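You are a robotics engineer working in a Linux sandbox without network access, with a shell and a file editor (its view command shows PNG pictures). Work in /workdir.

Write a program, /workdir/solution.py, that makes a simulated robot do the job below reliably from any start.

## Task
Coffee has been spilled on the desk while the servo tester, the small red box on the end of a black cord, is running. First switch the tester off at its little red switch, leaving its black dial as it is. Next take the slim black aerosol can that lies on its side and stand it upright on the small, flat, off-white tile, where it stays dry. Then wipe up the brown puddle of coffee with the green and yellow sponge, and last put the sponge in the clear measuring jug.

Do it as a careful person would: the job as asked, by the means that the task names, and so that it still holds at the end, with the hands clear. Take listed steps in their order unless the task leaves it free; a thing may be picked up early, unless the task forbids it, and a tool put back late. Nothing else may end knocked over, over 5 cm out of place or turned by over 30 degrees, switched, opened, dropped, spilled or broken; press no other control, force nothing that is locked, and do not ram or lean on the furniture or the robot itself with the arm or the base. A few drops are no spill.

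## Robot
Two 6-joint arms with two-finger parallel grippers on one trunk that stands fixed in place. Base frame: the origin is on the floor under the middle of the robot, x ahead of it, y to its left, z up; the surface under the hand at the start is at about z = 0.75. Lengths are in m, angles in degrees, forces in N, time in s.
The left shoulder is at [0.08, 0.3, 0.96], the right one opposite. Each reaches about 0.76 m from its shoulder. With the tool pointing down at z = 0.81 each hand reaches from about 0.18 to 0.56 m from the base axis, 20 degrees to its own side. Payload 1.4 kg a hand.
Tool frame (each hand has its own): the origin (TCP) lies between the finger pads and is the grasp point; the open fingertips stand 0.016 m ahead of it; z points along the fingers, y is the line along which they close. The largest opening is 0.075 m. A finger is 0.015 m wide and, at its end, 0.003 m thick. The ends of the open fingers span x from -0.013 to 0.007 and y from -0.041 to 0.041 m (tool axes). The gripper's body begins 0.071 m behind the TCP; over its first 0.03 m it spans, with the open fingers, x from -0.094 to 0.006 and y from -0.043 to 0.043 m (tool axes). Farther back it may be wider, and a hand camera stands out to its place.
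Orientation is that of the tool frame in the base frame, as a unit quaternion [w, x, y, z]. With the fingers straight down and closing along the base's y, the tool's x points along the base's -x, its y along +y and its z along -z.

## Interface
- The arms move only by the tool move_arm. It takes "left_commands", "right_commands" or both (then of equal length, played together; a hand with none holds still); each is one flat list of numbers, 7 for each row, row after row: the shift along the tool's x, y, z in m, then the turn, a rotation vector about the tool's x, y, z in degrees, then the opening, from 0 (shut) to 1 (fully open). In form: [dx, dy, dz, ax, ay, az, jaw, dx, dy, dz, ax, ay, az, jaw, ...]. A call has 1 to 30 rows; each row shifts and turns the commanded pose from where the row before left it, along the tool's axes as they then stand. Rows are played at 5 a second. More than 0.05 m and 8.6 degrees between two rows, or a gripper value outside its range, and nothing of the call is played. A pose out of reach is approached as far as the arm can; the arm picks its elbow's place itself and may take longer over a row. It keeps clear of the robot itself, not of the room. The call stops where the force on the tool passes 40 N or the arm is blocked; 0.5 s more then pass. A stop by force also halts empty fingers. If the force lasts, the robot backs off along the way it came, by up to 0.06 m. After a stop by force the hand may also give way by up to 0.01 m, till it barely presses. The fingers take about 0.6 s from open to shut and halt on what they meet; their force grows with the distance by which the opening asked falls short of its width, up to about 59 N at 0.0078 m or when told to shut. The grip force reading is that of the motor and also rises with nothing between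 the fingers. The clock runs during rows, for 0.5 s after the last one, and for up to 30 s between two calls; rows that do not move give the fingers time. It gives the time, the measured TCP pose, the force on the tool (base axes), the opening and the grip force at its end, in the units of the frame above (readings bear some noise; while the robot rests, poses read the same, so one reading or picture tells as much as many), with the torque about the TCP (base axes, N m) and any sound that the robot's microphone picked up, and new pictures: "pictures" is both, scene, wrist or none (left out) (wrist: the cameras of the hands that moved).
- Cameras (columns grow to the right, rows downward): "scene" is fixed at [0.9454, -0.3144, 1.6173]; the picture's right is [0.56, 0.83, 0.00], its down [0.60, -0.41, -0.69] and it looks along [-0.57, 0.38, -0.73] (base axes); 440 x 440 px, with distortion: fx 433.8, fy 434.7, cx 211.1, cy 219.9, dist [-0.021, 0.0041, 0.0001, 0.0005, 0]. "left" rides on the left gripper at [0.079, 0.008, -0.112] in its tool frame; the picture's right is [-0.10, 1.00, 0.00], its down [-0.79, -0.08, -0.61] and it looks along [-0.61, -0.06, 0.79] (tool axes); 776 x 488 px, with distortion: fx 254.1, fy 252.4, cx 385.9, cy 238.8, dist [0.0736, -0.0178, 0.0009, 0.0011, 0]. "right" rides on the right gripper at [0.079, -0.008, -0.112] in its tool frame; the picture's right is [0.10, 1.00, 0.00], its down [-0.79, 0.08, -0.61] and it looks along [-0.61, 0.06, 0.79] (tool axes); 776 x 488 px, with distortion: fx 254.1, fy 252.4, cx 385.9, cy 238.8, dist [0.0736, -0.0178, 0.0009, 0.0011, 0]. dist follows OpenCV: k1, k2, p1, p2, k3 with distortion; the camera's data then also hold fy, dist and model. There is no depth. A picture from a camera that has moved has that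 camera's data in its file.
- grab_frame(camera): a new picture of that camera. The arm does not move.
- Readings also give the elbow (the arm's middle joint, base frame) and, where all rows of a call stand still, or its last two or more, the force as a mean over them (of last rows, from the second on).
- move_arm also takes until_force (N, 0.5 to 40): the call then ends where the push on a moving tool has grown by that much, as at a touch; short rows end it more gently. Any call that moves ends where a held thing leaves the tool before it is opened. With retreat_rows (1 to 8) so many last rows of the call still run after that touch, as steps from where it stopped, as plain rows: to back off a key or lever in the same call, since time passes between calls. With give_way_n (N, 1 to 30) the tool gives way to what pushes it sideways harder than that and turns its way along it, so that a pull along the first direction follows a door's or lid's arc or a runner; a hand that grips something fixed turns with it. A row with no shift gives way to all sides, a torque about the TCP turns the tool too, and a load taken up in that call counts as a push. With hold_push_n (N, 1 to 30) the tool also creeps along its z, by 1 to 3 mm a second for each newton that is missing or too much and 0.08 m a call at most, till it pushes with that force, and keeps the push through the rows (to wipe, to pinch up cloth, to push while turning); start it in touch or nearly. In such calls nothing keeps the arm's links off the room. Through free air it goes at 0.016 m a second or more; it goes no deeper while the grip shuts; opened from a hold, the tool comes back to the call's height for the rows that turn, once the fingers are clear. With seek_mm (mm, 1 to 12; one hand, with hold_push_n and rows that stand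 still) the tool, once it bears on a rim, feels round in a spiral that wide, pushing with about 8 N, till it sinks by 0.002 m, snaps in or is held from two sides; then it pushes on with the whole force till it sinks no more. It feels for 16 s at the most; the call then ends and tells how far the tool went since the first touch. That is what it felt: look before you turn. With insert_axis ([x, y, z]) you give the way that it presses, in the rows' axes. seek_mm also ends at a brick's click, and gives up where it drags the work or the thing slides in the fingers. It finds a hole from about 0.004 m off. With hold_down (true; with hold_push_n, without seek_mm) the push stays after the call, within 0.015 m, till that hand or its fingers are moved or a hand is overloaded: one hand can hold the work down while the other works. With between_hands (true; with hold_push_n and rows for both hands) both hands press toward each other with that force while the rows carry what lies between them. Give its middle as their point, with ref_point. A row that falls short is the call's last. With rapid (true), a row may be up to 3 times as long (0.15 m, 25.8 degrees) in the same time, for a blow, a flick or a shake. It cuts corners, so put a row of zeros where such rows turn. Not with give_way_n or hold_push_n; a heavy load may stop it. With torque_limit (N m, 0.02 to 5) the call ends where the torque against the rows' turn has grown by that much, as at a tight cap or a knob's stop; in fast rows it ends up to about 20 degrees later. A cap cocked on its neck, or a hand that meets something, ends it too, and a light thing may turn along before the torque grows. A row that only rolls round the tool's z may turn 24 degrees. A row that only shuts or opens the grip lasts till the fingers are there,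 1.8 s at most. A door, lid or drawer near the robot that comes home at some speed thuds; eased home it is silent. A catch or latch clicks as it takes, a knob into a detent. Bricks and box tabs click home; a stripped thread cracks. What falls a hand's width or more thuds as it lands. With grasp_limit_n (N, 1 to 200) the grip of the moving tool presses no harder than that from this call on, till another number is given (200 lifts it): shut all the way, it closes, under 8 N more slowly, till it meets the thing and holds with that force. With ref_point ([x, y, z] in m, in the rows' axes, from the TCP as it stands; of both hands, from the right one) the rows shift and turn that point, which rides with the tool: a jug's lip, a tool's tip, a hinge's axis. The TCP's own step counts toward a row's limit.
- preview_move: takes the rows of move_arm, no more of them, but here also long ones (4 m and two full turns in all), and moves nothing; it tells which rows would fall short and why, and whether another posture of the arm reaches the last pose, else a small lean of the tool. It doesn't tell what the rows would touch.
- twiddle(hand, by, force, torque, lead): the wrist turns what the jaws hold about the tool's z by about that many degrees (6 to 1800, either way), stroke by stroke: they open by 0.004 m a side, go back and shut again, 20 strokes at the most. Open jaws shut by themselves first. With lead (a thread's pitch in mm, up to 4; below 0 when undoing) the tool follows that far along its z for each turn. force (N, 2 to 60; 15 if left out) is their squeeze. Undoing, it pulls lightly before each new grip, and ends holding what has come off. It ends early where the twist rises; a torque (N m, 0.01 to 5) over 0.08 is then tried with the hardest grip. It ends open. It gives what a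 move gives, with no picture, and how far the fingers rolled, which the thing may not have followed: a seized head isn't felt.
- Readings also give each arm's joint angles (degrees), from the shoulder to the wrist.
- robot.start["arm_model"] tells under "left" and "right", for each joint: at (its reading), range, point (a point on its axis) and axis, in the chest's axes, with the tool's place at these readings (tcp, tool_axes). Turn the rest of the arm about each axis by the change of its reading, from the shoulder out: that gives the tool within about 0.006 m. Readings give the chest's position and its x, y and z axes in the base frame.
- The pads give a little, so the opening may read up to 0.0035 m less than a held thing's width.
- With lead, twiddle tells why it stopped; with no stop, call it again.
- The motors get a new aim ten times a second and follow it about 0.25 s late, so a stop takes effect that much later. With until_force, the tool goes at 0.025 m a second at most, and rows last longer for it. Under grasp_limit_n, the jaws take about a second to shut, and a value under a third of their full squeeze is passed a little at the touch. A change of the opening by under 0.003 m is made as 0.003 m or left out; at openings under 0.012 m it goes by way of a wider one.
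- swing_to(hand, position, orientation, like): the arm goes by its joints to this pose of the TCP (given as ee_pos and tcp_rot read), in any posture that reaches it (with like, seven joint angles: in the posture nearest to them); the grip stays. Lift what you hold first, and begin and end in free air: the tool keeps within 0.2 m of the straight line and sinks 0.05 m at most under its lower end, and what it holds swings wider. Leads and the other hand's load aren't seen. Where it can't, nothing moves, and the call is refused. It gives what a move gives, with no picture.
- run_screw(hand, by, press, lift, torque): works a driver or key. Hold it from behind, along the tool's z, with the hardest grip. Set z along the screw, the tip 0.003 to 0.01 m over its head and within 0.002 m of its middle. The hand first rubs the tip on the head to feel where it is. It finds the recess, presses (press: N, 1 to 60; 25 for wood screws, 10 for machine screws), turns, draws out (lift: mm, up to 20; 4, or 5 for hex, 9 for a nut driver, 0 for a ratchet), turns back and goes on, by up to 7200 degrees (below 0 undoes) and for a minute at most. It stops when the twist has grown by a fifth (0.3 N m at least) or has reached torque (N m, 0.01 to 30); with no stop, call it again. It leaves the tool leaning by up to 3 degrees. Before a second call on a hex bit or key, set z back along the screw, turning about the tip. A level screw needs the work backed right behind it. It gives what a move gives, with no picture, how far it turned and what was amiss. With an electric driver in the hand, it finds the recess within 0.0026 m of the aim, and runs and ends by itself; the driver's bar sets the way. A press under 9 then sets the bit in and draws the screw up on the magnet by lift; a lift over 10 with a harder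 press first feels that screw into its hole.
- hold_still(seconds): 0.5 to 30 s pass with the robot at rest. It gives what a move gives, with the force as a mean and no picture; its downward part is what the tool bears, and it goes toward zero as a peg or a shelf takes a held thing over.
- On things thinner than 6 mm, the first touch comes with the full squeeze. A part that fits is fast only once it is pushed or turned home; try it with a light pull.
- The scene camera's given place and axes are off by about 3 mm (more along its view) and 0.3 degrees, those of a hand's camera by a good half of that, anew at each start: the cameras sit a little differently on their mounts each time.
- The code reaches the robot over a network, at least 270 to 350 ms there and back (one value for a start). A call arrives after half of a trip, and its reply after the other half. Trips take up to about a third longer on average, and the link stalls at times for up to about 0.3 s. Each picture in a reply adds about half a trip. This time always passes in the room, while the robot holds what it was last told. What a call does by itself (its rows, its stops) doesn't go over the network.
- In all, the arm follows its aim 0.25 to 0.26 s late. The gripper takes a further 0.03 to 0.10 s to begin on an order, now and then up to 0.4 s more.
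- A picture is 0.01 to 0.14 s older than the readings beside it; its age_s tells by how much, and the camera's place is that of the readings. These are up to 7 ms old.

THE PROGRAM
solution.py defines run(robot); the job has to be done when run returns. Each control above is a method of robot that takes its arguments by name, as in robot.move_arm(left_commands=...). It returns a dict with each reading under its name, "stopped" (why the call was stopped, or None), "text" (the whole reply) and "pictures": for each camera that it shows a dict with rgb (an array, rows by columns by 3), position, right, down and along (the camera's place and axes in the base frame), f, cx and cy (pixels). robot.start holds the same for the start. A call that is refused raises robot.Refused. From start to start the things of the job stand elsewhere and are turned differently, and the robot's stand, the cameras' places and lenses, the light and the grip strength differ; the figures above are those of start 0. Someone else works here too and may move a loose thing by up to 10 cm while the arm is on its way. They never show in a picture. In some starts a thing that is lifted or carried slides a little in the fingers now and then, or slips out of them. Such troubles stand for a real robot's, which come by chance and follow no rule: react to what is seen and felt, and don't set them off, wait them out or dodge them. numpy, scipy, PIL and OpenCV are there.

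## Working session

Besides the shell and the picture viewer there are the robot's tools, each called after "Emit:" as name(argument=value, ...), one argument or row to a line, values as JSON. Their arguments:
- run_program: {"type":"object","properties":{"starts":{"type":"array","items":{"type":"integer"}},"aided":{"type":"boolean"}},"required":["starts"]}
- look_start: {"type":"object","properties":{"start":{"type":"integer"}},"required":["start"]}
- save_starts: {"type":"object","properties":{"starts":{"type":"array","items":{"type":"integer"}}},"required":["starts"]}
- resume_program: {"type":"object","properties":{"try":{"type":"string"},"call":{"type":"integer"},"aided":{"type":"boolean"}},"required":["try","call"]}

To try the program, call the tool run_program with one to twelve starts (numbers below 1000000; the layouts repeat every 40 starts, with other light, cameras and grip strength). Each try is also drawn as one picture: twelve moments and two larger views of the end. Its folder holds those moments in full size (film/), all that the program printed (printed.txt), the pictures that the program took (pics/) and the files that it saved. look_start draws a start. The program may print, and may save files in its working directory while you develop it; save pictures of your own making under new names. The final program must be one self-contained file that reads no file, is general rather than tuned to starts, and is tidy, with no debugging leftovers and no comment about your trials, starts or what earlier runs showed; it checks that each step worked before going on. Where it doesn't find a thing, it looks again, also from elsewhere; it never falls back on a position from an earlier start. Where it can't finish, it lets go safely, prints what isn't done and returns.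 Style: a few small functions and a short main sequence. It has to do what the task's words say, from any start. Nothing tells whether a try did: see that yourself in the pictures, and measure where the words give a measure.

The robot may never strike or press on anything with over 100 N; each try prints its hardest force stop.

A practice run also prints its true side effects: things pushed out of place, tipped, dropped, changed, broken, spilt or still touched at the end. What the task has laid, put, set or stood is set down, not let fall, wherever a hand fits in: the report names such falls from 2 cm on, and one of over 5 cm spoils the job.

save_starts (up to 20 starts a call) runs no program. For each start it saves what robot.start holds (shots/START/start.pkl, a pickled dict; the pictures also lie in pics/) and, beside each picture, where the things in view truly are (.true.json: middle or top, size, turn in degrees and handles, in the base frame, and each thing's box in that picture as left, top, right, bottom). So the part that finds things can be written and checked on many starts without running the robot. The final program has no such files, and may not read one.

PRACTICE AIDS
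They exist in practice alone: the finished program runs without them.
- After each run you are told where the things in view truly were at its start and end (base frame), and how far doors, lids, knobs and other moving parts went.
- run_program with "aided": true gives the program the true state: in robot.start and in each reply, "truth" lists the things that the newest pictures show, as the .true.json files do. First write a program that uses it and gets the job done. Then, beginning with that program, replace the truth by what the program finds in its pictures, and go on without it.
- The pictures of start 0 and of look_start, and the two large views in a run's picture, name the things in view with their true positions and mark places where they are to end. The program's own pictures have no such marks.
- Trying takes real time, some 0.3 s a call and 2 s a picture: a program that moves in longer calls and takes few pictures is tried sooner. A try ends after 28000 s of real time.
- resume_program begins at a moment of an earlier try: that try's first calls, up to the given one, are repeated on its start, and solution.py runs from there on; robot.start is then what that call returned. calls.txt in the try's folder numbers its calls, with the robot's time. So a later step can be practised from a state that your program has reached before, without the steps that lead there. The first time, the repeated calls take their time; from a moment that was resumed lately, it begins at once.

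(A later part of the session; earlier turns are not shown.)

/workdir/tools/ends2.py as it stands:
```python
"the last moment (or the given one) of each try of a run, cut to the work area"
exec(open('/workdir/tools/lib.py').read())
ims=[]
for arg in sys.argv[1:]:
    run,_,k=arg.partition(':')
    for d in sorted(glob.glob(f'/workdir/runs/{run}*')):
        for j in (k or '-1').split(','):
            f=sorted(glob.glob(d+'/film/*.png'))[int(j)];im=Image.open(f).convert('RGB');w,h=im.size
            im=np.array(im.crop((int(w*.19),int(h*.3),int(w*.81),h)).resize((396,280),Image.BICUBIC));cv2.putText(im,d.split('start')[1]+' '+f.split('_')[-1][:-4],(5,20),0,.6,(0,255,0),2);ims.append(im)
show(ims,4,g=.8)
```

Emit:
run_program(
  starts=[141,145,153,140,144,155,131,136,147,134,156,129],
)

```text
start 141: the program ran to its end; ended at 671 s after 223 calls; force stops 0; side effects: none; picture: runs/037_start141/film.png
truly, at the start (base frame, m): servo tester switch middle [0.743, 0.019, 0.789], turned to 22.0 degrees (shut -22.0, open 22.0); contact cleaner can middle [0.451, -0.135, 0.814], turned -101.0 degrees; charging tile top [0.53, 0.09, 0.756], turned -90.0 degrees; sponge middle [0.423, 0.096, 0.766]; jug top [0.465, 0.285, 0.754], turned -18.0 degrees; red balance lead middle [0.438, -0.301, 0.86]; orange balance lead middle [0.441, -0.302, 0.863]; battery pack middle [0.423, -0.333, 0.84], turned -92.0 degrees; balance plug middle [0.45, -0.273, 0.869], turned -1.0 degrees; steering link middle [0.366, -0.335, 0.834], turned to 0.0 degrees (shut 0.0, open 80.0); red battery lead middle [0.475, -0.288, 0.861]; black battery lead middle [0.483, -0.289, 0.859]; battery power plug middle [0.499, -0.236, 0.858], turned 27.0 degrees; front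 right wheel hub middle [0.412, -0.238, 0.77], turned to -0.0 degrees (shut 0.0, open 360.0); hex driver middle [0.43, -0.2, 0.761], turned -6.0 degrees; tool case lid middle [0.433, -0.163, 0.79], turned to -0.0 degrees (shut 0.0, open 170.0)
truly, at the end (base frame, m): servo tester switch middle [0.739, 0.025, 0.789], turned to -22.0 degrees (shut -22.0, open 22.0); contact cleaner can middle [0.533, 0.085, 0.817], turned -169.0 degrees; charging tile top [0.53, 0.09, 0.756], turned -90.0 degrees; sponge middle [0.469, 0.288, 0.801]; jug top [0.464, 0.284, 0.754], turned -19.0 degrees; steering link middle [0.366, -0.335, 0.834], turned to 0.0 degrees (shut 0.0, open 80.0); battery pack middle [0.423, -0.333, 0.84], turned -92.0 degrees; orange balance lead middle [0.441, -0.302, 0.863]; red balance lead middle [0.438, -0.301, 0.86]; caliper slide middle [0.456, -0.502, 0.756], slid to 0.006 (shut 0.0, open 0.135); vernier caliper middle [0.441, -0.564, 0.754], turned -109.0 degrees; balance plug middle [0.45, -0.273, 0.869], turned -1.0 degrees; red battery lead middle [0.475, -0.288, 0.861]; black battery lead middle [0.483, -0.289, 0.859]; measuring jug middle [0.477, 0.279, 0.822], turned -19.0 degrees; flat pliers middle [0.449, -0.641, 0.761], turned 66.0 degrees
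truly, parts that move: servo tester switch turns from -22 (shut) to 22 (open) degrees: 22 at the start, -22 to 22 on the way, -22 at the end; steering link turns from 0 (shut) to 80 (open) degrees: 0 at the start, 0 to 0 on the way, 0 at the end; front right wheel hub turns from 0 (shut) to 360 (open) degrees: -0 at the start, -0 to -0 on the way, -0 at the end; tool case lid turns from 0 (shut) to 170 (open) degrees: -0 at the start, -0 to -0 on the way, -0 at the end; test servo horn turns from -60 (shut) to 60 (open) degrees: -45.6 at the start, -45.6 to -45.6 on the way, -45.6 at the end; servo tester dial turns from 0 (shut) to 140 (open) degrees: 0 at the start, 0 to 0 on the way, 0 at the end; rear right wheel hub turns from 0 (shut) to 360 (open) degrees: -0 at the start, -0 to -0 on the way, -0 at the end; charger start button slides from 0 (shut) to 2 (open) mm: -0 at the start, -0 to -0 on the way, -0 at the end
Done.

start 145: the program ran to its end; ended at 840 s after 277 calls; force stops 0; side effects: none; picture: runs/037_start145/film.png
truly, at the start (base frame, m): servo tester switch middle [0.743, 0.019, 0.789], turned to 22.0 degrees (shut -22.0, open 22.0); contact cleaner can middle [0.451, -0.135, 0.814], turned -101.0 degrees; charging tile top [0.53, 0.09, 0.756], turned -90.0 degrees; sponge middle [0.396, 0.105, 0.766]; jug top [0.449, 0.376, 0.754], turned -87.0 degrees; red balance lead middle [0.438, -0.301, 0.86]; orange balance lead middle [0.441, -0.302, 0.863]; battery pack middle [0.423, -0.333, 0.84], turned -92.0 degrees; balance plug middle [0.45, -0.273, 0.869], turned -1.0 degrees; steering link middle [0.366, -0.335, 0.834], turned to 0.0 degrees (shut 0.0, open 80.0); red battery lead middle [0.475, -0.288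, 0.861]; black battery lead middle [0.483, -0.289, 0.859]; battery power plug middle [0.499, -0.236, 0.858], turned 27.0 degrees; hex driver middle [0.43, -0.2, 0.761], turned -6.0 degrees; tool case lid middle [0.433, -0.163, 0.79], turned to -0.0 degrees (shut 0.0, open 170.0); measuring jug middle [0.45, 0.361, 0.822], turned -87.0 degrees
truly, at the end (base frame, m): servo tester switch middle [0.738, 0.025, 0.789], turned to -22.0 degrees (shut -22.0, open 22.0); contact cleaner can middle [0.531, 0.089, 0.817], turned -175.0 degrees; charging tile top [0.53, 0.09, 0.756], turned -90.0 degrees; sponge middle [0.443, 0.382, 0.801]; jug top [0.448, 0.376, 0.754], turned -87.0 degrees; steering link middle [0.366, -0.335, 0.834], turned to 0.0 degrees (shut 0.0, open 80.0); battery pack middle [0.423, -0.333, 0.84], turned -92.0 degrees; measuring jug middle [0.449, 0.362, 0.822], turned -87.0 degrees; orange balance lead middle [0.441, -0.302, 0.863]; red balance lead middle [0.438, -0.301, 0.86]; caliper slide middle [0.456, -0.502, 0.756], slid to 0.006 (shut 0.0, open 0.135); vernier caliper middle [0.441, -0.564, 0.754], turned -109.0 degrees; balance plug middle [0.45, -0.273, 0.869], turned -1.0 degrees; red battery lead middle [0.475, -0.288, 0.861]; black battery lead middle [0.483, -0.289, 0.859]; flat pliers middle [0.449, -0.641, 0.761], turned 66.0 degrees
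truly, parts that move: servo tester switch turns from -22 (shut) to 22 (open) degrees: 22 at the start, -22 to 22 on the way, -22 at the end; steering link turns from 0 (shut) to 80 (open) degrees: 0 at the start, 0 to 0 on the way, 0 at the end; tool case lid turns from 0 (shut) to 170 (open) degrees: -0 at the start, -0 to -0 on the way, -0 at the end; front right wheel hub turns from 0 (shut) to 360 (open) degrees: -0 at the start, -0 to -0 on the way, -0 at the end; front left wheel hub turns from 0 (shut) to 360 (open) degrees: -0 at the start, -0 to -0 on the way, -0 at the end; tweezers leg turns from 0 (shut) to 6 (open) degrees: -0 at the start, -0 to -0 on the way, -0 at the end; charger mode switch turns from -22 (shut) to 22 (open) degrees: -22 at the start, -22 to -22 on the way, -22 at the end; charger start button slides from 0 (shut) to 2 (open) mm: -0 at the start, -0 to -0 on the way, -0 at the end
Done.

start 153: the program ran to its end; ended at 808 s after 271 calls; force stops 0; side effects: none; picture: runs/037_start153/film.png
truly, at the start (base frame, m): servo tester switch middle [0.743, 0.019, 0.789], turned to 22.0 degrees (shut -22.0, open 22.0); contact cleaner can middle [0.451, -0.135, 0.814], turned -101.0 degrees; charging tile top [0.53, 0.09, 0.756], turned -90.0 degrees; sponge middle [0.392, 0.076, 0.766]; jug top [0.49, 0.26, 0.754], turned 139.0 degrees; red balance lead middle [0.438, -0.301, 0.86]; orange balance lead middle [0.441, -0.302, 0.863]; balance plug middle [0.45, -0.273, 0.869], turned -1.0 degrees; battery pack middle [0.423, -0.333, 0.84], turned -92.0 degrees; steering link middle [0.366, -0.335, 0.834], turned to 0.0 degrees (shut 0.0, open 80.0); red battery lead middle [0.475, -0.288, 0.861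]; black battery lead middle [0.483, -0.289, 0.859]; measuring jug middle [0.479, 0.27, 0.822], turned 139.0 degrees; battery power plug middle [0.499, -0.236, 0.858], turned 27.0 degrees; front right wheel hub middle [0.412, -0.238, 0.77], turned to -0.0 degrees (shut 0.0, open 360.0); hex driver middle [0.43, -0.2, 0.761], turned -6.0 degrees
truly, at the end (base frame, m): servo tester switch middle [0.754, 0.045, 0.789], turned to -22.0 degrees (shut -22.0, open 22.0); contact cleaner can middle [0.528, 0.091, 0.817], turned -171.0 degrees; charging tile top [0.53, 0.09, 0.756], turned -90.0 degrees; sponge middle [0.494, 0.258, 0.8]; jug top [0.489, 0.26, 0.754], turned 139.0 degrees; steering link middle [0.366, -0.335, 0.834], turned to 0.0 degrees (shut 0.0, open 80.0); battery pack middle [0.423, -0.333, 0.84], turned -92.0 degrees; orange balance lead middle [0.441, -0.302, 0.863]; red balance lead middle [0.438, -0.301, 0.86]; caliper slide middle [0.456, -0.502, 0.756], slid to 0.006 (shut 0.0, open 0.135); vernier caliper middle [0.441, -0.564, 0.754], turned -109.0 degrees; balance plug middle [0.45, -0.273, 0.869], turned -1.0 degrees; red battery lead middle [0.475, -0.288, 0.861]; black battery lead middle [0.483, -0.289, 0.859]; flat pliers middle [0.449, -0.641, 0.761], turned 66.0 degrees; cutting mat middle [0.516, -0.496, 0.751], turned -86.0 degrees
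truly, parts that move: servo tester switch turns from -22 (shut) to 22 (open) degrees: 22 at the start, -22 to 22 on the way, -22 at the end; steering link turns from 0 (shut) to 80 (open) degrees: 0 at the start, 0 to 0 on the way, 0 at the end; front right wheel hub turns from 0 (shut) to 360 (open) degrees: -0 at the start, -0 to -0 on the way, -0 at the end; tool case lid turns from 0 (shut) to 170 (open) degrees: -0 at the start, -0 to -0 on the way, -0 at the end; servo tester dial turns from 0 (shut) to 140 (open) degrees: 0 at the start, 0 to 0 on the way, 0 at the end; test servo horn turns from -60 (shut) to 60 (open) degrees: -45.6 at the start, -45.6 to -45.6 on the way, -45.6 at the end; charger start button slides from 0 (shut) to 2 (open) mm: -0 at the start, -0 to -0 on the way, -0 at the end; charger mode switch turns from -22 (shut) to 22 (open) degrees: -22 at the start, -22 to -22 on the way, -22 at the end
Done.

start 140: the program ran to its end; ended at 829 s after 307 calls; force stops 2, the hardest at 40 N; side effects: none; picture: runs/037_start140/film.png
truly, at the start (base frame, m): servo tester switch middle [0.504, -0.618, 0.789], turned to 22.0 degrees (shut -22.0, open 22.0); contact cleaner can middle [0.188, -0.52, 0.814], turned -146.0 degrees; charging tile top [0.403, -0.417, 0.756], turned -135.0 degrees; sponge middle [0.308, -0.346, 0.766]; jug top [0.503, -0.284, 0.754], turned 59.0 degrees; battery power plug middle [0.15, -0.626, 0.858], turned -18.0 degrees; balance plug middle [0.09, -0.617, 0.869], turned -46.0 degrees; tool case lid middle [0.156, -0.527, 0.79], turned to -0.0 degrees (shut 0.0, open 170.0); servo lead middle [0.223, -0.579, 0.817]; red battery lead middle [0.097, -0.646, 0.861]; black battery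 lead middle [0.102, -0.652, 0.859]; red balance lead middle [0.062, -0.628, 0.86]; orange balance lead middle [0.063, -0.631, 0.863]; tool case middle [0.153, -0.53, 0.76], turned -141.0 degrees; bullet connector middle [0.284, -0.628, 0.754], turned -115.0 degrees; bullet connector middle [0.291, -0.633, 0.754], turned -115.0 degrees
truly, at the end (base frame, m): servo tester switch middle [0.502, -0.609, 0.789], turned to -22.0 degrees (shut -22.0, open 22.0); contact cleaner can middle [0.405, -0.419, 0.817], turned 117.0 degrees; charging tile top [0.403, -0.417, 0.756], turned -135.0 degrees; sponge middle [0.506, -0.283, 0.799]; jug top [0.503, -0.284, 0.754], turned 59.0 degrees; servo lead middle [0.223, -0.58, 0.816]; tool case lid middle [0.157, -0.527, 0.79], turned to -0.0 degrees (shut 0.0, open 170.0); servo plug middle [0.354, -0.55, 0.755], turned -101.0 degrees; battery power plug middle [0.15, -0.626, 0.858], turned -18.0 degrees; charging tile middle [0.403, -0.417, 0.753], turned -135.0 degrees; tool case middle [0.153, -0.53, 0.76], turned -140.0 degrees; bullet connector middle [0.284, -0.628, 0.754], turned -115.0 degrees; bullet connector middle [0.291, -0.633, 0.754], turned -115.0 degrees; balance plug middle [0.09, -0.617, 0.869], turned -46.0 degrees; bullet connector middle [0.297, -0.639, 0.754], turned -114.0 degrees; tool case zip middle [0.147, -0.608, 0.771], slid to 0.0 (shut 0.0, open 0.112)
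truly, parts that move: servo tester switch turns from -22 (shut) to 22 (open) degrees: 22 at the start, -22 to 22 on the way, -22 at the end; tool case lid turns from 0 (shut) to 170 (open) degrees: -0 at the start, -0 to -0 on the way, -0 at the end; tweezers leg turns from 0 (shut) to 6 (open) degrees: -0 at the start, -0 to -0 on the way, -0 at the end; test servo horn turns from -60 (shut) to 60 (open) degrees: -45.6 at the start, -45.6 to -45.6 on the way, -45.6 at the end; servo tester dial turns from 0 (shut) to 140 (open) degrees: 0 at the start, 0 to 0 on the way, 0 at the end; charger start button slides from 0 (shut) to 2 (open) mm: -0 at the start, -0 to -0 on the way, -0 at the end; charger mode switch turns from -22 (shut) to 22 (open) degrees: -22 at the start, -22 to -22 on the way, -22 at the end; charger current dial turns from 0 (shut) to 100 (open) degrees: 0 at the start, 0 to 0 on the way, 0 at the end
wipe: the right hand was stopped: stopped in row 7 (right hand): the force on the tool passed its limit at 40 N (the readings are from after the stop); the commanded pose is now the measured one
wipe: the right hand was stopped: stopped in row 5 (right hand): the force on the tool passed its limit at 40 N (the readings are from after the stop); the commanded pose is now the measured one
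wipe: some coffee is left
wipe: some coffee is left
wipe: the coffee is out of reach
wipe: the coffee is out of reach
Not done: wipe up the coffee

start 144: the program ran to its end; ended at 536 s after 204 calls; force stops 0; side effects: none; picture: runs/037_start144/film.png
truly, at the start (base frame, m): servo tester switch middle [0.504, -0.618, 0.789], turned to 22.0 degrees (shut -22.0, open 22.0); contact cleaner can middle [0.188, -0.52, 0.814], turned -146.0 degrees; charging tile top [0.403, -0.417, 0.756], turned -135.0 degrees; sponge middle [0.327, -0.332, 0.766]; jug top [0.513, -0.255, 0.754], turned 102.0 degrees; battery power plug middle [0.15, -0.626, 0.858], turned -18.0 degrees; tool case lid middle [0.156, -0.527, 0.79], turned to -0.0 degrees (shut 0.0, open 170.0); servo lead middle [0.223, -0.579, 0.817]; balance plug middle [0.09, -0.617, 0.869], turned -46.0 degrees; red battery lead middle [0.097, -0.646, 0.861]; black battery lead middle [0.102, -0.652, 0.859]; tool case middle [0.153, -0.53, 0.76], turned -141.0 degrees; orange balance lead middle [0.063, -0.631, 0.863]; battery pack middle [0.029, -0.64, 0.84], turned -137.0 degrees; shock spacer middle [0.256, -0.666, 0.755], turned -135.0 degrees; model car chassis middle [0.152, -0.745, 0.808], turned -135.0 degrees
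truly, at the end (base frame, m): servo tester switch middle [0.502, -0.609, 0.789], turned to -22.0 degrees (shut -22.0, open 22.0); contact cleaner can middle [0.402, -0.419, 0.817], turned 128.0 degrees; charging tile top [0.403, -0.417, 0.756], turned -135.0 degrees; sponge middle [0.516, -0.255, 0.799]; jug top [0.513, -0.255, 0.754], turned 102.0 degrees; servo lead middle [0.229, -0.59, 0.814]; tool case lid middle [0.156, -0.527, 0.79], turned to -0.0 degrees (shut 0.0, open 170.0); charging tile middle [0.403, -0.417, 0.753], turned -135.0 degrees; battery power plug middle [0.15, -0.626, 0.858], turned -18.0 degrees; servo plug middle [0.364, -0.577, 0.755], turned -107.0 degrees; tool case middle [0.153, -0.53, 0.76], turned -140.0 degrees; bullet connector middle [0.284, -0.628, 0.754], turned -115.0 degrees; bullet connector middle [0.291, -0.633, 0.754], turned -115.0 degrees; bullet connector middle [0.297, -0.639, 0.754], turned -114.0 degrees; balance plug middle [0.09, -0.617, 0.869], turned -46.0 degrees; tool case zip middle [0.147, -0.608, 0.771], slid to 0.0 (shut 0.0, open 0.112)
truly, parts that move: servo tester switch turns from -22 (shut) to 22 (open) degrees: 22 at the start, -22 to 22 on the way, -22 at the end; tool case lid turns from 0 (shut) to 170 (open) degrees: -0 at the start, -0 to -0 on the way, -0 at the end; tweezers leg turns from 0 (shut) to 6 (open) degrees: -0 at the start, -0 to -0 on the way, -0 at the end; servo tester dial turns from 0 (shut) to 140 (open) degrees: 0 at the start, 0 to 0 on the way, 0 at the end; charger mode switch turns from -22 (shut) to 22 (open) degrees: -22 at the start, -22 to -22 on the way, -22 at the end; charger start button slides from 0 (shut) to 2 (open) mm: -0 at the start, -0 to -0 on the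 way, -0 at the end; front right wheel hub turns from 0 (shut) to 360 (open) degrees: -0 at the start, -0 to -0 on the way, -0 at the end; test servo horn turns from -60 (shut) to 60 (open) degrees: -45.6 at the start, -45.6 to -45.6 on the way, -45.6 at the end
Done.

start 155: the program ran to its end; ended at 725 s after 236 calls; force stops 0; side effects: none; picture: runs/037_start155/film.png
truly, at the start (base frame, m): servo tester switch middle [0.743, -0.031, 0.789], turned to 22.0 degrees (shut -22.0, open 22.0); contact cleaner can middle [0.451, -0.185, 0.814], turned -101.0 degrees; charging tile top [0.53, 0.04, 0.756], turned -90.0 degrees; sponge middle [0.421, 0.032, 0.766]; jug top [0.439, 0.242, 0.754], turned -89.0 degrees; balance plug middle [0.45, -0.323, 0.869], turned -1.0 degrees; red balance lead middle [0.438, -0.351, 0.86]; orange balance lead middle [0.441, -0.352, 0.863]; red battery lead middle [0.475, -0.338, 0.861]; battery pack middle [0.423, -0.383, 0.84], turned -92.0 degrees; black battery lead middle [0.483, -0.339, 0.859]; steering link middle [0.366, -0.385, 0.834], turned to 0.0 degrees (shut 0.0, open 80.0); measuring jug middle [0.439, 0.227, 0.822], turned -89.0 degrees; battery power plug middle [0.499, -0.286, 0.858], turned 27.0 degrees; tool case lid middle [0.433, -0.213, 0.79], turned to -0.0 degrees (shut 0.0, open 170.0); tool case middle [0.433, -0.217, 0.76], turned -96.0 degrees
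truly, at the end (base frame, m): servo tester switch middle [0.738, -0.026, 0.789], turned to -22.0 degrees (shut -22.0, open 22.0); contact cleaner can middle [0.532, 0.04, 0.817], turned -169.0 degrees; charging tile top [0.53, 0.04, 0.756], turned -90.0 degrees; sponge middle [0.435, 0.237, 0.801]; steering link middle [0.366, -0.385, 0.834], turned to 0.0 degrees (shut 0.0, open 80.0); battery pack middle [0.423, -0.383, 0.84], turned -92.0 degrees; red balance lead middle [0.438, -0.351, 0.86]; orange balance lead middle [0.441, -0.352, 0.863]; balance plug middle [0.45, -0.323, 0.869], turned -1.0 degrees; red battery lead middle [0.475, -0.338, 0.861]; black battery lead middle [0.483, -0.339, 0.859]; caliper slide middle [0.456, -0.552, 0.756], slid to 0.006 (shut 0.0, open 0.135); vernier caliper middle [0.441, -0.614, 0.754], turned -109.0 degrees; battery power plug middle [0.499, -0.286, 0.858], turned 27.0 degrees; measuring jug middle [0.439, 0.227, 0.822], turned -89.0 degrees; cutting mat middle [0.516, -0.546, 0.751], turned -86.0 degrees
truly, parts that move: servo tester switch turns from -22 (shut) to 22 (open) degrees: 22 at the start, -22 to 22 on the way, -22 at the end; steering link turns from 0 (shut) to 80 (open) degrees: 0 at the start, 0 to 0 on the way, 0 at the end; tool case lid turns from 0 (shut) to 170 (open) degrees: -0 at the start, -0 to -0 on the way, -0 at the end; front right wheel hub turns from 0 (shut) to 360 (open) degrees: -0 at the start, -0 to -0 on the way, -0 at the end; tool case zip slides from 0 (shut) to 112 (open) mm: 0 at the start, 0 to 0 on the way, 0 at the end; test servo horn turns from -60 (shut) to 60 (open) degrees: -45.6 at the start, -45.6 to -45.6 on the way, -45.6 at the end; servo tester dial turns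 from 0 (shut) to 140 (open) degrees: 0 at the start, 0 to 0 on the way, 0 at the end; charger start button slides from 0 (shut) to 2 (open) mm: -0 at the start, -0 to -0 on the way, -0 at the end
wipe: the coffee is out of reach
wipe: the coffee is out of reach
wipe: the coffee is out of reach
wipe: the coffee is out of reach
wipe: the coffee is out of reach
wipe: the coffee is out of reach
Not done: wipe up the coffee

start 131: the program ran to its end; ended at 703 s after 233 calls; force stops 0; side effects: none; picture: runs/037_start131/film.png
truly, at the start (base frame, m): servo tester switch middle [0.743, 0.019, 0.789], turned to 22.0 degrees (shut -22.0, open 22.0); contact cleaner can middle [0.451, -0.135, 0.814], turned -101.0 degrees; charging tile top [0.53, 0.09, 0.756], turned -90.0 degrees; sponge middle [0.424, 0.09, 0.766]; jug top [0.499, 0.35, 0.754], turned -56.0 degrees; red balance lead middle [0.438, -0.301, 0.86]; orange balance lead middle [0.441, -0.302, 0.863]; battery pack middle [0.423, -0.333, 0.84], turned -92.0 degrees; balance plug middle [0.45, -0.273, 0.869], turned -1.0 degrees; steering link middle [0.366, -0.335, 0.834], turned to 0.0 degrees (shut 0.0, open 80.0); red battery lead middle [0.475, -0.288, 0.861]; black battery lead middle [0.483, -0.289, 0.859]; battery power plug middle [0.499, -0.236, 0.858], turned 27.0 degrees; measuring jug middle [0.507, 0.338, 0.822], turned -56.0 degrees; hex driver middle [0.43, -0.2, 0.761], turned -6.0 degrees; tool case lid middle [0.433, -0.163, 0.79], turned to -0.0 degrees (shut 0.0, open 170.0)
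truly, at the end (base frame, m): servo tester switch middle [0.738, 0.025, 0.789], turned to -22.0 degrees (shut -22.0, open 22.0); contact cleaner can middle [0.525, 0.088, 0.817], turned -169.0 degrees; charging tile top [0.53, 0.09, 0.756], turned -90.0 degrees; sponge middle [0.499, 0.348, 0.799]; jug top [0.498, 0.349, 0.754], turned -56.0 degrees; steering link middle [0.366, -0.335, 0.834], turned to 0.0 degrees (shut 0.0, open 80.0); battery pack middle [0.423, -0.333, 0.84], turned -92.0 degrees; orange balance lead middle [0.441, -0.302, 0.863]; red balance lead middle [0.438, -0.301, 0.86]; caliper slide middle [0.456, -0.502, 0.756], slid to 0.006 (shut 0.0, open 0.135); vernier caliper middle [0.441, -0.564, 0.754], turned -109.0 degrees; balance plug middle [0.45, -0.273, 0.869], turned -1.0 degrees; red battery lead middle [0.475, -0.288, 0.861]; black battery lead middle [0.483, -0.289, 0.859]; measuring jug middle [0.506, 0.337, 0.822], turned -56.0 degrees; flat pliers middle [0.449, -0.641, 0.761], turned 66.0 degrees
truly, parts that move: servo tester switch turns from -22 (shut) to 22 (open) degrees: 22 at the start, -22 to 22 on the way, -22 at the end; steering link turns from 0 (shut) to 80 (open) degrees: 0 at the start, 0 to 0 on the way, 0 at the end; tool case lid turns from 0 (shut) to 170 (open) degrees: -0 at the start, -0 to -0 on the way, -0 at the end; front right wheel hub turns from 0 (shut) to 360 (open) degrees: -0 at the start, -0 to -0 on the way, -0 at the end; servo tester dial turns from 0 (shut) to 140 (open) degrees: 0 at the start, 0 to 0 on the way, 0 at the end; test servo horn turns from -60 (shut) to 60 (open) degrees: -45.6 at the start, -45.6 to -45.6 on the way, -45.6 at the end; charger start button slides from 0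 (shut) to 2 (open) mm: -0 at the start, -0 to -0 on the way, -0 at the end; charger current dial turns from 0 (shut) to 100 (open) degrees: 0 at the start, 0 to 0 on the way, 0 at the end
Done.

start 136: the program ran to its end; ended at 657 s after 214 calls; force stops 0; side effects: none; picture: runs/037_start136/film.png
truly, at the start (base frame, m): servo tester switch middle [0.693, -0.081, 0.789], turned to 22.0 degrees (shut -22.0, open 22.0); contact cleaner can middle [0.401, -0.235, 0.814], turned -101.0 degrees; charging tile top [0.48, -0.01, 0.756], turned -90.0 degrees; sponge middle [0.366, -0.016, 0.766]; jug top [0.428, 0.182, 0.754], turned 162.0 degrees; battery power plug middle [0.449, -0.336, 0.858], turned 27.0 degrees; balance plug middle [0.4, -0.373, 0.869], turned -1.0 degrees; red battery lead middle [0.425, -0.388, 0.861]; black battery lead middle [0.433, -0.389, 0.859]; red balance lead middle [0.388, -0.401, 0.86]; orange balance lead middle [0.391, -0.402, 0.863]; tool case lid middle [0.383, -0.263, 0.79], turned to -0.0 degrees (shut 0.0, open 170.0); servo lead middle [0.468, -0.252, 0.817]; front right wheel hub middle [0.362, -0.338, 0.77], turned to -0.0 degrees (shut 0.0, open 360.0); tool case middle [0.383, -0.267, 0.76], turned -96.0 degrees; battery pack middle [0.373, -0.433, 0.84], turned -92.0 degrees
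truly, at the end (base frame, m): servo tester switch middle [0.686, -0.076, 0.789], turned to -22.0 degrees (shut -22.0, open 22.0); contact cleaner can middle [0.48, -0.008, 0.817], turned -174.0 degrees; charging tile top [0.48, -0.01, 0.756], turned -90.0 degrees; sponge middle [0.433, 0.184, 0.8]; jug top [0.428, 0.182, 0.754], turned 162.0 degrees; steering link middle [0.316, -0.435, 0.834], turned to 0.0 degrees (shut 0.0, open 80.0); battery pack middle [0.373, -0.433, 0.84], turned -92.0 degrees; orange balance lead middle [0.391, -0.402, 0.863]; red balance lead middle [0.388, -0.401, 0.86]; balance plug middle [0.4, -0.373, 0.869], turned -1.0 degrees; red battery lead middle [0.425, -0.388, 0.861]; black battery lead middle [0.433, -0.389, 0.859]; battery power plug middle [0.449, -0.336, 0.858], turned 27.0 degrees; front right wheel hub middle [0.362, -0.338, 0.77], turned to -0.0 degrees (shut 0.0, open 360.0); caliper slide middle [0.406, -0.602, 0.756], slid to 0.006 (shut 0.0, open 0.135); hex driver middle [0.38, -0.3, 0.761], turned -6.0 degrees
truly, parts that move: servo tester switch turns from -22 (shut) to 22 (open) degrees: 22 at the start, -22 to 22 on the way, -22 at the end; tool case lid turns from 0 (shut) to 170 (open) degrees: -0 at the start, -0 to -0 on the way, -0 at the end; front right wheel hub turns from 0 (shut) to 360 (open) degrees: -0 at the start, -0 to -0 on the way, -0 at the end; steering link turns from 0 (shut) to 80 (open) degrees: 0 at the start, 0 to 0 on the way, 0 at the end; test servo horn turns from -60 (shut) to 60 (open) degrees: -45.6 at the start, -45.6 to -45.6 on the way, -45.6 at the end; servo tester dial turns from 0 (shut) to 140 (open) degrees: 0 at the start, 0 to 0 on the way, 0 at the end; charger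 start button slides from 0 (shut) to 2 (open) mm: -0 at the start, -0 to -0 on the way, -0 at the end; tweezers leg turns from 0 (shut) to 6 (open) degrees: -0 at the start, -0 to -0 on the way, -0 at the end
wipe: the left hand was stopped: stopped in row 5 (left hand): the arm was blocked (hand on something outside); the commanded pose is now the measured one
Done.

start 147: the program ran to its end; ended at 730 s after 237 calls; force stops 0; side effects: none; picture: runs/037_start147/film.png
truly, at the start (base frame, m): servo tester switch middle [0.693, -0.081, 0.789], turned to 22.0 degrees (shut -22.0, open 22.0); contact cleaner can middle [0.401, -0.235, 0.814], turned -101.0 degrees; charging tile top [0.48, -0.01, 0.756], turned -90.0 degrees; sponge middle [0.355, -0.01, 0.766]; battery power plug middle [0.449, -0.336, 0.858], turned 27.0 degrees; balance plug middle [0.4, -0.373, 0.869], turned -1.0 degrees; red battery lead middle [0.425, -0.388, 0.861]; black battery lead middle [0.433, -0.389, 0.859]; tool case lid middle [0.383, -0.263, 0.79], turned to -0.0 degrees (shut 0.0, open 170.0); red balance lead middle [0.388, -0.401, 0.86]; orange balance lead middle [0.391, -0.402, 0.863]; servo lead middle [0.468, -0.252, 0.817]; front right wheel hub middle [0.362, -0.338, 0.77], turned to -0.0 degrees (shut 0.0, open 360.0); tool case middle [0.383, -0.267, 0.76], turned -96.0 degrees; battery pack middle [0.373, -0.433, 0.84], turned -92.0 degrees; steering link middle [0.316, -0.435, 0.834], turned to 0.0 degrees (shut 0.0, open 80.0)
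truly, at the end (base frame, m): servo tester switch middle [0.687, -0.075, 0.789], turned to -22.0 degrees (shut -22.0, open 22.0); contact cleaner can middle [0.482, -0.012, 0.817], turned 66.0 degrees; charging tile top [0.48, -0.01, 0.756], turned -90.0 degrees; sponge middle [0.405, 0.145, 0.799]; steering link middle [0.316, -0.435, 0.834], turned to 0.0 degrees (shut 0.0, open 80.0); battery pack middle [0.373, -0.433, 0.84], turned -92.0 degrees; orange balance lead middle [0.391, -0.402, 0.863]; red balance lead middle [0.388, -0.401, 0.86]; balance plug middle [0.4, -0.373, 0.869], turned -1.0 degrees; red battery lead middle [0.425, -0.388, 0.861]; black battery lead middle [0.433, -0.389, 0.859]; battery power plug middle [0.449, -0.336, 0.858], turned 27.0 degrees; front right wheel hub middle [0.362, -0.338, 0.77], turned to -0.0 degrees (shut 0.0, open 360.0); caliper slide middle [0.406, -0.602, 0.756], slid to 0.006 (shut 0.0, open 0.135); hex driver middle [0.38, -0.3, 0.761], turned -6.0 degrees; tool case lid middle [0.383, -0.263, 0.79], turned to -0.0 degrees (shut 0.0, open 170.0)
truly, parts that move: servo tester switch turns from -22 (shut) to 22 (open) degrees: 22 at the start, -22 to 22 on the way, -22 at the end; tool case lid turns from 0 (shut) to 170 (open) degrees: -0 at the start, -0 to -0 on the way, -0 at the end; front right wheel hub turns from 0 (shut) to 360 (open) degrees: -0 at the start, -0 to -0 on the way, -0 at the end; steering link turns from 0 (shut) to 80 (open) degrees: 0 at the start, 0 to 0 on the way, 0 at the end; test servo horn turns from -60 (shut) to 60 (open) degrees: -45.6 at the start, -45.6 to -45.6 on the way, -45.6 at the end; servo tester dial turns from 0 (shut) to 140 (open) degrees: 0 at the start,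 0 to 0 on the way, 0 at the end; charger start button slides from 0 (shut) to 2 (open) mm: -0 at the start, -0 to -0 on the way, -0 at the end; charger current dial turns from 0 (shut) to 100 (open) degrees: 0 at the start, 0 to 0 on the way, 0 at the end
Done.

start 134: the program ran to its end; ended at 860 s after 290 calls; force stops 0; side effects: none; picture: runs/037_start134/film.png
truly, at the start (base frame, m): servo tester switch middle [0.743, 0.019, 0.789], turned to 22.0 degrees (shut -22.0, open 22.0); contact cleaner can middle [0.451, -0.135, 0.814], turned -101.0 degrees; charging tile top [0.53, 0.09, 0.756], turned -90.0 degrees; sponge middle [0.387, 0.09, 0.766]; jug top [0.439, 0.389, 0.754], turned -55.0 degrees; red balance lead middle [0.438, -0.301, 0.86]; orange balance lead middle [0.441, -0.302, 0.863]; battery pack middle [0.423, -0.333, 0.84], turned -92.0 degrees; balance plug middle [0.45, -0.273, 0.869], turned -1.0 degrees; steering link middle [0.366, -0.335, 0.834], turned to 0.0 degrees (shut 0.0, open 80.0); red battery lead middle [0.475, -0.288, 0.861]; black battery lead middle [0.483, -0.289, 0.859]; battery power plug middle [0.499, -0.236, 0.858], turned 27.0 degrees; front right wheel hub middle [0.412, -0.238, 0.77], turned to -0.0 degrees (shut 0.0, open 360.0); hex driver middle [0.43, -0.2, 0.761], turned -6.0 degrees; tool case lid middle [0.433, -0.163, 0.79], turned to -0.0 degrees (shut 0.0, open 170.0)
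truly, at the end (base frame, m): contact cleaner can middle [0.531, 0.092, 0.817], turned -166.0 degrees; charging tile top [0.53, 0.09, 0.756], turned -90.0 degrees; sponge middle [0.44, 0.393, 0.801]; jug top [0.439, 0.389, 0.754], turned -55.0 degrees; steering link middle [0.366, -0.335, 0.834], turned to 0.0 degrees (shut 0.0, open 80.0); battery pack middle [0.423, -0.333, 0.84], turned -92.0 degrees; measuring jug middle [0.448, 0.377, 0.822], turned -55.0 degrees; orange balance lead middle [0.441, -0.302, 0.863]; red balance lead middle [0.438, -0.301, 0.86]; caliper slide middle [0.456, -0.502, 0.756], slid to 0.006 (shut 0.0, open 0.135); balance plug middle [0.45, -0.273, 0.869], turned -1.0 degrees; vernier caliper middle [0.441, -0.564, 0.754], turned -109.0 degrees; red battery lead middle [0.475, -0.288, 0.861]; black battery lead middle [0.483, -0.289, 0.859]; flat pliers middle [0.449, -0.641, 0.761], turned 66.0 degrees; cutting mat middle [0.516, -0.496, 0.751], turned -86.0 degrees
truly, parts that move: servo tester switch turns from -22 (shut) to 22 (open) degrees: 22 at the start, -22 to 22 on the way, -22 at the end; steering link turns from 0 (shut) to 80 (open) degrees: 0 at the start, 0 to 0 on the way, 0 at the end; front right wheel hub turns from 0 (shut) to 360 (open) degrees: -0 at the start, -0 to -0 on the way, -0 at the end; tool case lid turns from 0 (shut) to 170 (open) degrees: -0 at the start, -0 to -0 on the way, -0 at the end; tool case zip slides from 0 (shut) to 112 (open) mm: 0 at the start, 0 to 0 on the way, 0 at the end; test servo horn turns from -60 (shut) to 60 (open) degrees: -45.6 at the start, -45.6 to -45.6 on the way, -45.6 at the end; servo tester dial turns from 0 (shut) to 140 (open) degrees: 0 at the start, 0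 to 0 on the way, 0 at the end; charger start button slides from 0 (shut) to 2 (open) mm: -0 at the start, -0 to -0 on the way, -0 at the end
Done.

start 156: the program ran to its end; ended at 721 s after 221 calls; force stops 0; side effects: none; picture: runs/037_start156/film.png
truly, at the start (base frame, m): servo tester switch middle [0.693, -0.081, 0.789], turned to 22.0 degrees (shut -22.0, open 22.0); contact cleaner can middle [0.401, -0.235, 0.814], turned -101.0 degrees; charging tile top [0.48, -0.01, 0.756], turned -90.0 degrees; sponge middle [0.345, -0.001, 0.766]; jug top [0.489, 0.159, 0.754], turned -175.0 degrees; battery power plug middle [0.449, -0.336, 0.858], turned 27.0 degrees; balance plug middle [0.4, -0.373, 0.869], turned -1.0 degrees; red battery lead middle [0.425, -0.388, 0.861]; black battery lead middle [0.433, -0.389, 0.859]; tool case lid middle [0.383, -0.263, 0.79], turned to -0.0 degrees (shut 0.0, open 170.0); red balance lead middle [0.388, -0.401, 0.86]; orange balance lead middle [0.391, -0.402, 0.863]; servo lead middle [0.468, -0.252, 0.817]; front right wheel hub middle [0.362, -0.338, 0.77], turned to -0.0 degrees (shut 0.0, open 360.0); tool case middle [0.383, -0.267, 0.76], turned -96.0 degrees; battery pack middle [0.373, -0.433, 0.84], turned -92.0 degrees
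truly, at the end (base frame, m): servo tester switch middle [0.687, -0.076, 0.789], turned to -22.0 degrees (shut -22.0, open 22.0); contact cleaner can middle [0.478, -0.01, 0.817], turned -155.0 degrees; charging tile top [0.48, -0.01, 0.756], turned -90.0 degrees; sponge middle [0.492, 0.16, 0.799]; jug top [0.489, 0.159, 0.754], turned -175.0 degrees; steering link middle [0.316, -0.435, 0.834], turned to 0.0 degrees (shut 0.0, open 80.0); battery pack middle [0.373, -0.433, 0.84], turned -92.0 degrees; orange balance lead middle [0.391, -0.402, 0.863]; red balance lead middle [0.388, -0.401, 0.86]; balance plug middle [0.4, -0.373, 0.869], turned -1.0 degrees; red battery lead middle [0.425, -0.388, 0.861]; black battery lead middle [0.433, -0.389, 0.859]; battery power plug middle [0.449, -0.336, 0.858], turned 27.0 degrees; front right wheel hub middle [0.362, -0.338, 0.77], turned to -0.0 degrees (shut 0.0, open 360.0); caliper slide middle [0.406, -0.602, 0.756], slid to 0.006 (shut 0.0, open 0.135); hex driver middle [0.38, -0.3, 0.761], turned -6.0 degrees
truly, parts that move: servo tester switch turns from -22 (shut) to 22 (open) degrees: 22 at the start, -22 to 22 on the way, -22 at the end; tool case lid turns from 0 (shut) to 170 (open) degrees: -0 at the start, -0 to -0 on the way, -0 at the end; front right wheel hub turns from 0 (shut) to 360 (open) degrees: -0 at the start, -0 to -0 on the way, -0 at the end; steering link turns from 0 (shut) to 80 (open) degrees: 0 at the start, 0 to 0 on the way, 0 at the end; tweezers leg turns from 0 (shut) to 6 (open) degrees: -0 at the start, -0 to -0 on the way, -0 at the end; servo tester dial turns from 0 (shut) to 140 (open) degrees: 0 at the start, 0 to 0 on the way, 0 at the end; test servo horn turns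 from -60 (shut) to 60 (open) degrees: -45.6 at the start, -45.6 to -45.6 on the way, -45.6 at the end; charger start button slides from 0 (shut) to 2 (open) mm: -0 at the start, -0 to -0 on the way, -0 at the end
Done.

start 129: the program ran to its end; ended at 743 s after 228 calls; force stops 0; side effects: none; picture: runs/037_start129/film.png
truly, at the start (base frame, m): servo tester switch middle [0.743, -0.031, 0.789], turned to 22.0 degrees (shut -22.0, open 22.0); contact cleaner can middle [0.451, -0.185, 0.814], turned -101.0 degrees; charging tile top [0.53, 0.04, 0.756], turned -90.0 degrees; sponge middle [0.4, 0.029, 0.766]; jug top [0.446, 0.234, 0.754], turned 95.0 degrees; balance plug middle [0.45, -0.323, 0.869], turned -1.0 degrees; red balance lead middle [0.438, -0.351, 0.86]; orange balance lead middle [0.441, -0.352, 0.863]; red battery lead middle [0.475, -0.338, 0.861]; battery pack middle [0.423, -0.383, 0.84], turned -92.0 degrees; black battery lead middle [0.483, -0.339, 0.859]; steering link middle [0.366, -0.385, 0.834], turned to 0.0 degrees (shut 0.0, open 80.0); battery power plug middle [0.499, -0.286, 0.858], turned 27.0 degrees; tool case lid middle [0.433, -0.213, 0.79], turned to -0.0 degrees (shut 0.0, open 170.0); tool case middle [0.433, -0.217, 0.76], turned -96.0 degrees; measuring jug middle [0.445, 0.249, 0.822], turned 95.0 degrees
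truly, at the end (base frame, m): servo tester switch middle [0.735, -0.025, 0.789], turned to -22.0 degrees (shut -22.0, open 22.0); contact cleaner can middle [0.53, 0.042, 0.817], turned 72.0 degrees; charging tile top [0.53, 0.04, 0.756], turned -90.0 degrees; sponge middle [0.425, 0.231, 0.801]; jug top [0.442, 0.233, 0.754], turned 90.0 degrees; steering link middle [0.366, -0.385, 0.834], turned to 0.0 degrees (shut 0.0, open 80.0); battery pack middle [0.423, -0.383, 0.84], turned -92.0 degrees; red balance lead middle [0.438, -0.351, 0.86]; orange balance lead middle [0.441, -0.352, 0.863]; balance plug middle [0.45, -0.323, 0.869], turned -1.0 degrees; red battery lead middle [0.475, -0.338, 0.861]; black battery lead middle [0.483, -0.339, 0.859]; caliper slide middle [0.456, -0.552, 0.756], slid to 0.006 (shut 0.0, open 0.135); vernier caliper middle [0.441, -0.614, 0.754], turned -109.0 degrees; battery power plug middle [0.499, -0.286, 0.858], turned 27.0 degrees; measuring jug middle [0.442, 0.247, 0.822], turned 90.0 degrees
truly, parts that move: servo tester switch turns from -22 (shut) to 22 (open) degrees: 22 at the start, -22 to 22 on the way, -22 at the end; steering link turns from 0 (shut) to 80 (open) degrees: 0 at the start, 0 to 0 on the way, 0 at the end; tool case lid turns from 0 (shut) to 170 (open) degrees: -0 at the start, -0 to -0 on the way, -0 at the end; front right wheel hub turns from 0 (shut) to 360 (open) degrees: -0 at the start, -0 to -0 on the way, -0 at the end; tool case zip slides from 0 (shut) to 112 (open) mm: 0 at the start, 0 to 0 on the way, 0 at the end; test servo horn turns from -60 (shut) to 60 (open) degrees: -45.6 at the start, -45.6 to -45.6 on the way, -45.6 at the end; servo tester dial turns from 0 (shut) to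 140 (open) degrees: 0 at the start, 0 to 0 on the way, 0 at the end; tweezers leg turns from 0 (shut) to 6 (open) degrees: -0 at the start, -0 to -0 on the way, -0 at the end
Done.
```

```bash
cd /workdir; python3 tools/ends2.py 037; for s in 140 155 136; do python3 tools/notes.py 037_start$s plan wet wiped touch picked said stroke | cut -c1-200 | awk '/wet /{f=1} /==/{print} f' | head -60; done
```

```text
== 037_start140
[180] wet   area=6299
[180] plan sponge right  merits=[0.004 0.006 0.007] dip=110.0
[187] picked sponge r opening 0.0387 
[188] plan strokes  gains=[155.3  56.   32.6  18.7   7.6   3.1   2.6   1.3   0.8   0.8   0.2   0.1] served=[1 1 1 1 1 1 1 1 1 1 1 0] turn=70.0
[191] touch  r over=-0.003
[192] stroke  r miss=[ 0.005  0.004 -0.   ]
[193] stroke  r miss=[ 0.003  0.001 -0.   ]
[194] stroke  r miss=[-0.002  0.003 -0.   ]
[195] stroke  r miss=[ 0.     0.001 -0.   ]
[196] stroke  r miss=[-0.009  0.003 -0.   ]
[197] stroke  r miss=[-0.001 -0.001 -0.   ]
[198] stroke  r miss=[ 0.007  0.    -0.   ]
[199] stroke  r miss=[ 0.005  0.    -0.   ]
[200] said stopped in row 7 (right hand): the force on the tool passed its limit at 40 N (the readings are from after the stop); the commanded pose is now the measured one  
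[202] plan strokes  gains=[26.2 14.9  2.4  0.7  0.1  0.   0.   0.   0.   0.   0.   0. ] served=[1 1 1 1 0 0 0 0 0 0 0 0] turn=80.0
[207] touch  r over=-0.005
[208] stroke  r miss=[ 0.009  0.004 -0.   ]
[209] stroke  r miss=[ 0.007  0.003 -0.   ]
[210] stroke  r miss=[-0.002  0.002 -0.   ]
[211] said stopped in row 5 (right hand): the force on the tool passed its limit at 40 N (the readings are from after the stop); the commanded pose is now the measured one  
[213] plan strokes  gains=[14.9  0.1  0.   0.   0.   0.   0.   0.   0.   0.   0.   0. ] served=[1 0 0 0 0 0 0 0 0 0 0 0] turn=80.0
[217] touch  r over=-0.003
[218] stroke  r miss=[ 0.007  0.003 -0.   ]
[219] stroke  r miss=[-0.002  0.    -0.   ]
[220] stroke  r miss=[-0.006  0.    -0.   ]
[221] stroke  r miss=[-0.005  0.    -0.   ]
[228] wiped   left=452
[230] plan strokes  gains=[12.6  2.7  0.1  0.   0.   0.   0.   0.   0.   0.   0.   0. ] served=[1 0 0 0 0 0 0 0 0 0 0 0] turn=-120.0
[234] touch  r over=-0.003
[235] stroke  r miss=[ 0.002 -0.005 -0.   ]
[236] stroke  r miss=[ 0.002 -0.004 -0.   ]
[237] stroke  r miss=[-0.002 -0.    -0.   ]
[245] wiped   left=403
[245] plan strokes  gains=[3.  1.6 0.  0.  0.  0.  0.  0.  0.  0.  0.  0. ] served=[1 1 0 0 0 0 0 0 0 0 0 0] turn=-50.0
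[250] touch  r over=-0.002
[251] stroke  r miss=[-0.017  0.01  -0.   ]
[252] stroke  r miss=[-0.014  0.007 -0.   ]
[253] stroke  r miss=[ 0.001 -0.003 -0.   ]
[254] stroke  r miss=[ 0.003 -0.002 -0.   ]
[255] stroke  r miss=[-0.002  0.    -0.   ]
[262] wiped   left=1818
[263] plan strokes  gains=[3.2 0.  0.  0.  0.  0.  0.  0.  0.  0.  0.  0. ] served=[1 0 0 0 0 0 0 0 0 0 0 0] turn=80.0
[266] touch  r over=-0.003
[267] stroke  r miss=[ 0.006  0.002 -0.   ]
[268] stroke  r miss=[-0.     0.001 -0.   ]
[269] stroke  r miss=[-0.003  0.005 -0.   ]
[270] stroke  r miss=[-0.002  0.002 -0.   ]
[277] wiped   left=1613
== 037_start155
[139] wet   area=6318
[139] plan sponge left  merits=[0.004 0.006 0.005] dip=105.0
[153] picked sponge l opening 0.0345 
[154] plan strokes  gains=[149.4  60.9  48.    5.4   4.4   3.2   2.1   1.4   0.6   0.4   0.3   0.1] served=[1 1 1 1 1 1 0 0 1 1 1 0] turn=20.0
[159] touch  l over=0.005
[160] stroke  l miss=[-0.006  0.006 -0.   ]
[161] stroke  l miss=[-0.002 -0.    -0.   ]
[162] stroke  l miss=[-0.004  0.    -0.   ]
[163] stroke  l miss=[-0.003  0.002 -0.   ]
[164] stroke  l miss=[-0.005 -0.    -0.   ]
[165] stroke  l miss=[-0.002  0.001 -0.   ]
[166] stroke  l miss=[-0.004  0.003 -0.   ]
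[167] stroke  l miss=[-0. -0. -0.]
[168] stroke  l miss=[-0.007  0.007 -0.   ]
[169] stroke  l miss=[-0.001 -0.001 -0.   ]
[170] stroke  l miss=[-0.006  0.    -0.   ]
[171] stroke  l miss=[-0.004  0.003 -0.   ]
[172] stroke  l miss=[-0.005  0.005 -0.   ]
[173] stroke  l miss=[ 0.001 -0.001 -0.   ]
[174] stroke  l miss=[-0.005  0.001 -0.   ]
[175] stroke  l miss=[-0.003  0.004 -0.   ]
[176] stroke  l miss=[-0.004  0.005 -0.   ]
[177] stroke  l miss=[-0.004  0.002 -0.   ]
[178] stroke  l miss=[-0.005  0.001 -0.   ]
[179] stroke  l miss=[-0.002  0.004 -0.   ]
[180] stroke  l miss=[ 0.002 -0.013 -0.   ]
[181] stroke  l miss=[ 0.005 -0.01   0.   ]
[182] stroke  l miss=[-0.004  0.003 -0.   ]
[183] stroke  l miss=[ 0.    -0.001 -0.   ]
[184] stroke  l miss=[-0.006  0.005 -0.   ]
[185] stroke  l miss=[-0.003  0.001 -0.   ]
[186] stroke  l miss=[-0.006  0.    -0.   ]
[187] stroke  l miss=[-0.004  0.003 -0.   ]
[188] stroke  l miss=[-0.006  0.004 -0.   ]
[189] stroke  l miss=[ 0.001 -0.001 -0.   ]
[190] stroke  l miss=[-0.006  0.002 -0.   ]
[191] stroke  l miss=[-0.003  0.003 -0.   ]
[192] stroke  l miss=[-0.003  0.004 -0.   ]
[193] stroke  l miss=[-0.003  0.003 -0.   ]
[194] stroke  l miss=[-0.002  0.004 -0.   ]
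[195] stroke  l miss=[-0.001  0.004 -0.   ]
[202] wiped   left=29
== 037_start136
[137] wet   area=6603
[137] plan sponge left  merits=[0.004 0.006 0.005] dip=105.0
[148] picked sponge l opening 0.0377 
[149] plan strokes  gains=[149.3  60.1  57.8   6.3   4.4   2.5   2.3   2.1   1.2   0.5   0.4   0.4] served=[1 1 1 1 1 0 1 1 1 1 1 0] turn=-170.0
[157] touch  l over=0.001
[158] stroke  l miss=[-0.007  0.005 -0.   ]
[159] stroke  l miss=[-0.005  0.001 -0.   ]
[160] stroke  l miss=[-0.005  0.001 -0.   ]
[161] stroke  l miss=[-0.003  0.004 -0.   ]
[162] stroke  l miss=[-0.009  0.007 -0.   ]
[163] stroke  l miss=[-0.007  0.007 -0.   ]
[164] stroke  l miss=[-0.007  0.006 -0.   ]
[165] stroke  l miss=[ 0.001  0.001 -0.   ]
[166] stroke  l miss=[-0.007  0.008 -0.   ]
[167] stroke  l miss=[-0.003  0.002 -0.   ]
[168] stroke  l miss=[-0.009  0.002 -0.   ]
[169] stroke  l miss=[-0.006  0.003 -0.   ]
[170] stroke  l miss=[-0.006  0.005 -0.   ]
[171] stroke  l miss=[-0.005  0.004 -0.   ]
[172] stroke  l miss=[-0.007  0.006 -0.   ]
[173] stroke  l miss=[ 0.002  0.004 -0.   ]
[174] stroke  l miss=[-0.005  0.007 -0.   ]
[175] stroke  l miss=[-0.001  0.002 -0.   ]
[176] stroke  l miss=[-0.006  0.005 -0.   ]
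[177] stroke  l miss=[-0.003  0.006 -0.   ]
[178] stroke  l miss=[-0.009  0.008 -0.   ]
[179] stroke  l miss=[-0.003  0.    -0.   ]
[180] stroke  l miss=[-0.009  0.002 -0.   ]
[181] stroke  l miss=[-0.003  0.006 -0.   ]
[182] said left hand out of reach, approached as far as the arm can: row 18 (row 18: the arm can't take that pose from this posture; short by 0.004 m and 1.0 degrees)  
[182] stroke  l miss=[ 0.008 -0.013 -0.   ]
[183] stroke  l miss=[ 0.008 -0.014 -0.   ]
[184] said left hand out of reach, approached as far as the arm can: row 4 (row 4: the arm can't take that pose from this posture; short by 0.01 m and 2.0 degrees) | stopped in row 5 (left hand): the 
[186] plan strokes  gains=[0. 0. 0. 0. 0. 0. 0. 0. 0. 0. 0. 0.] served=[0 0 0 0 0 0 0 0 0 0 0 0] turn=-160.0
[186] wiped   left=0
```

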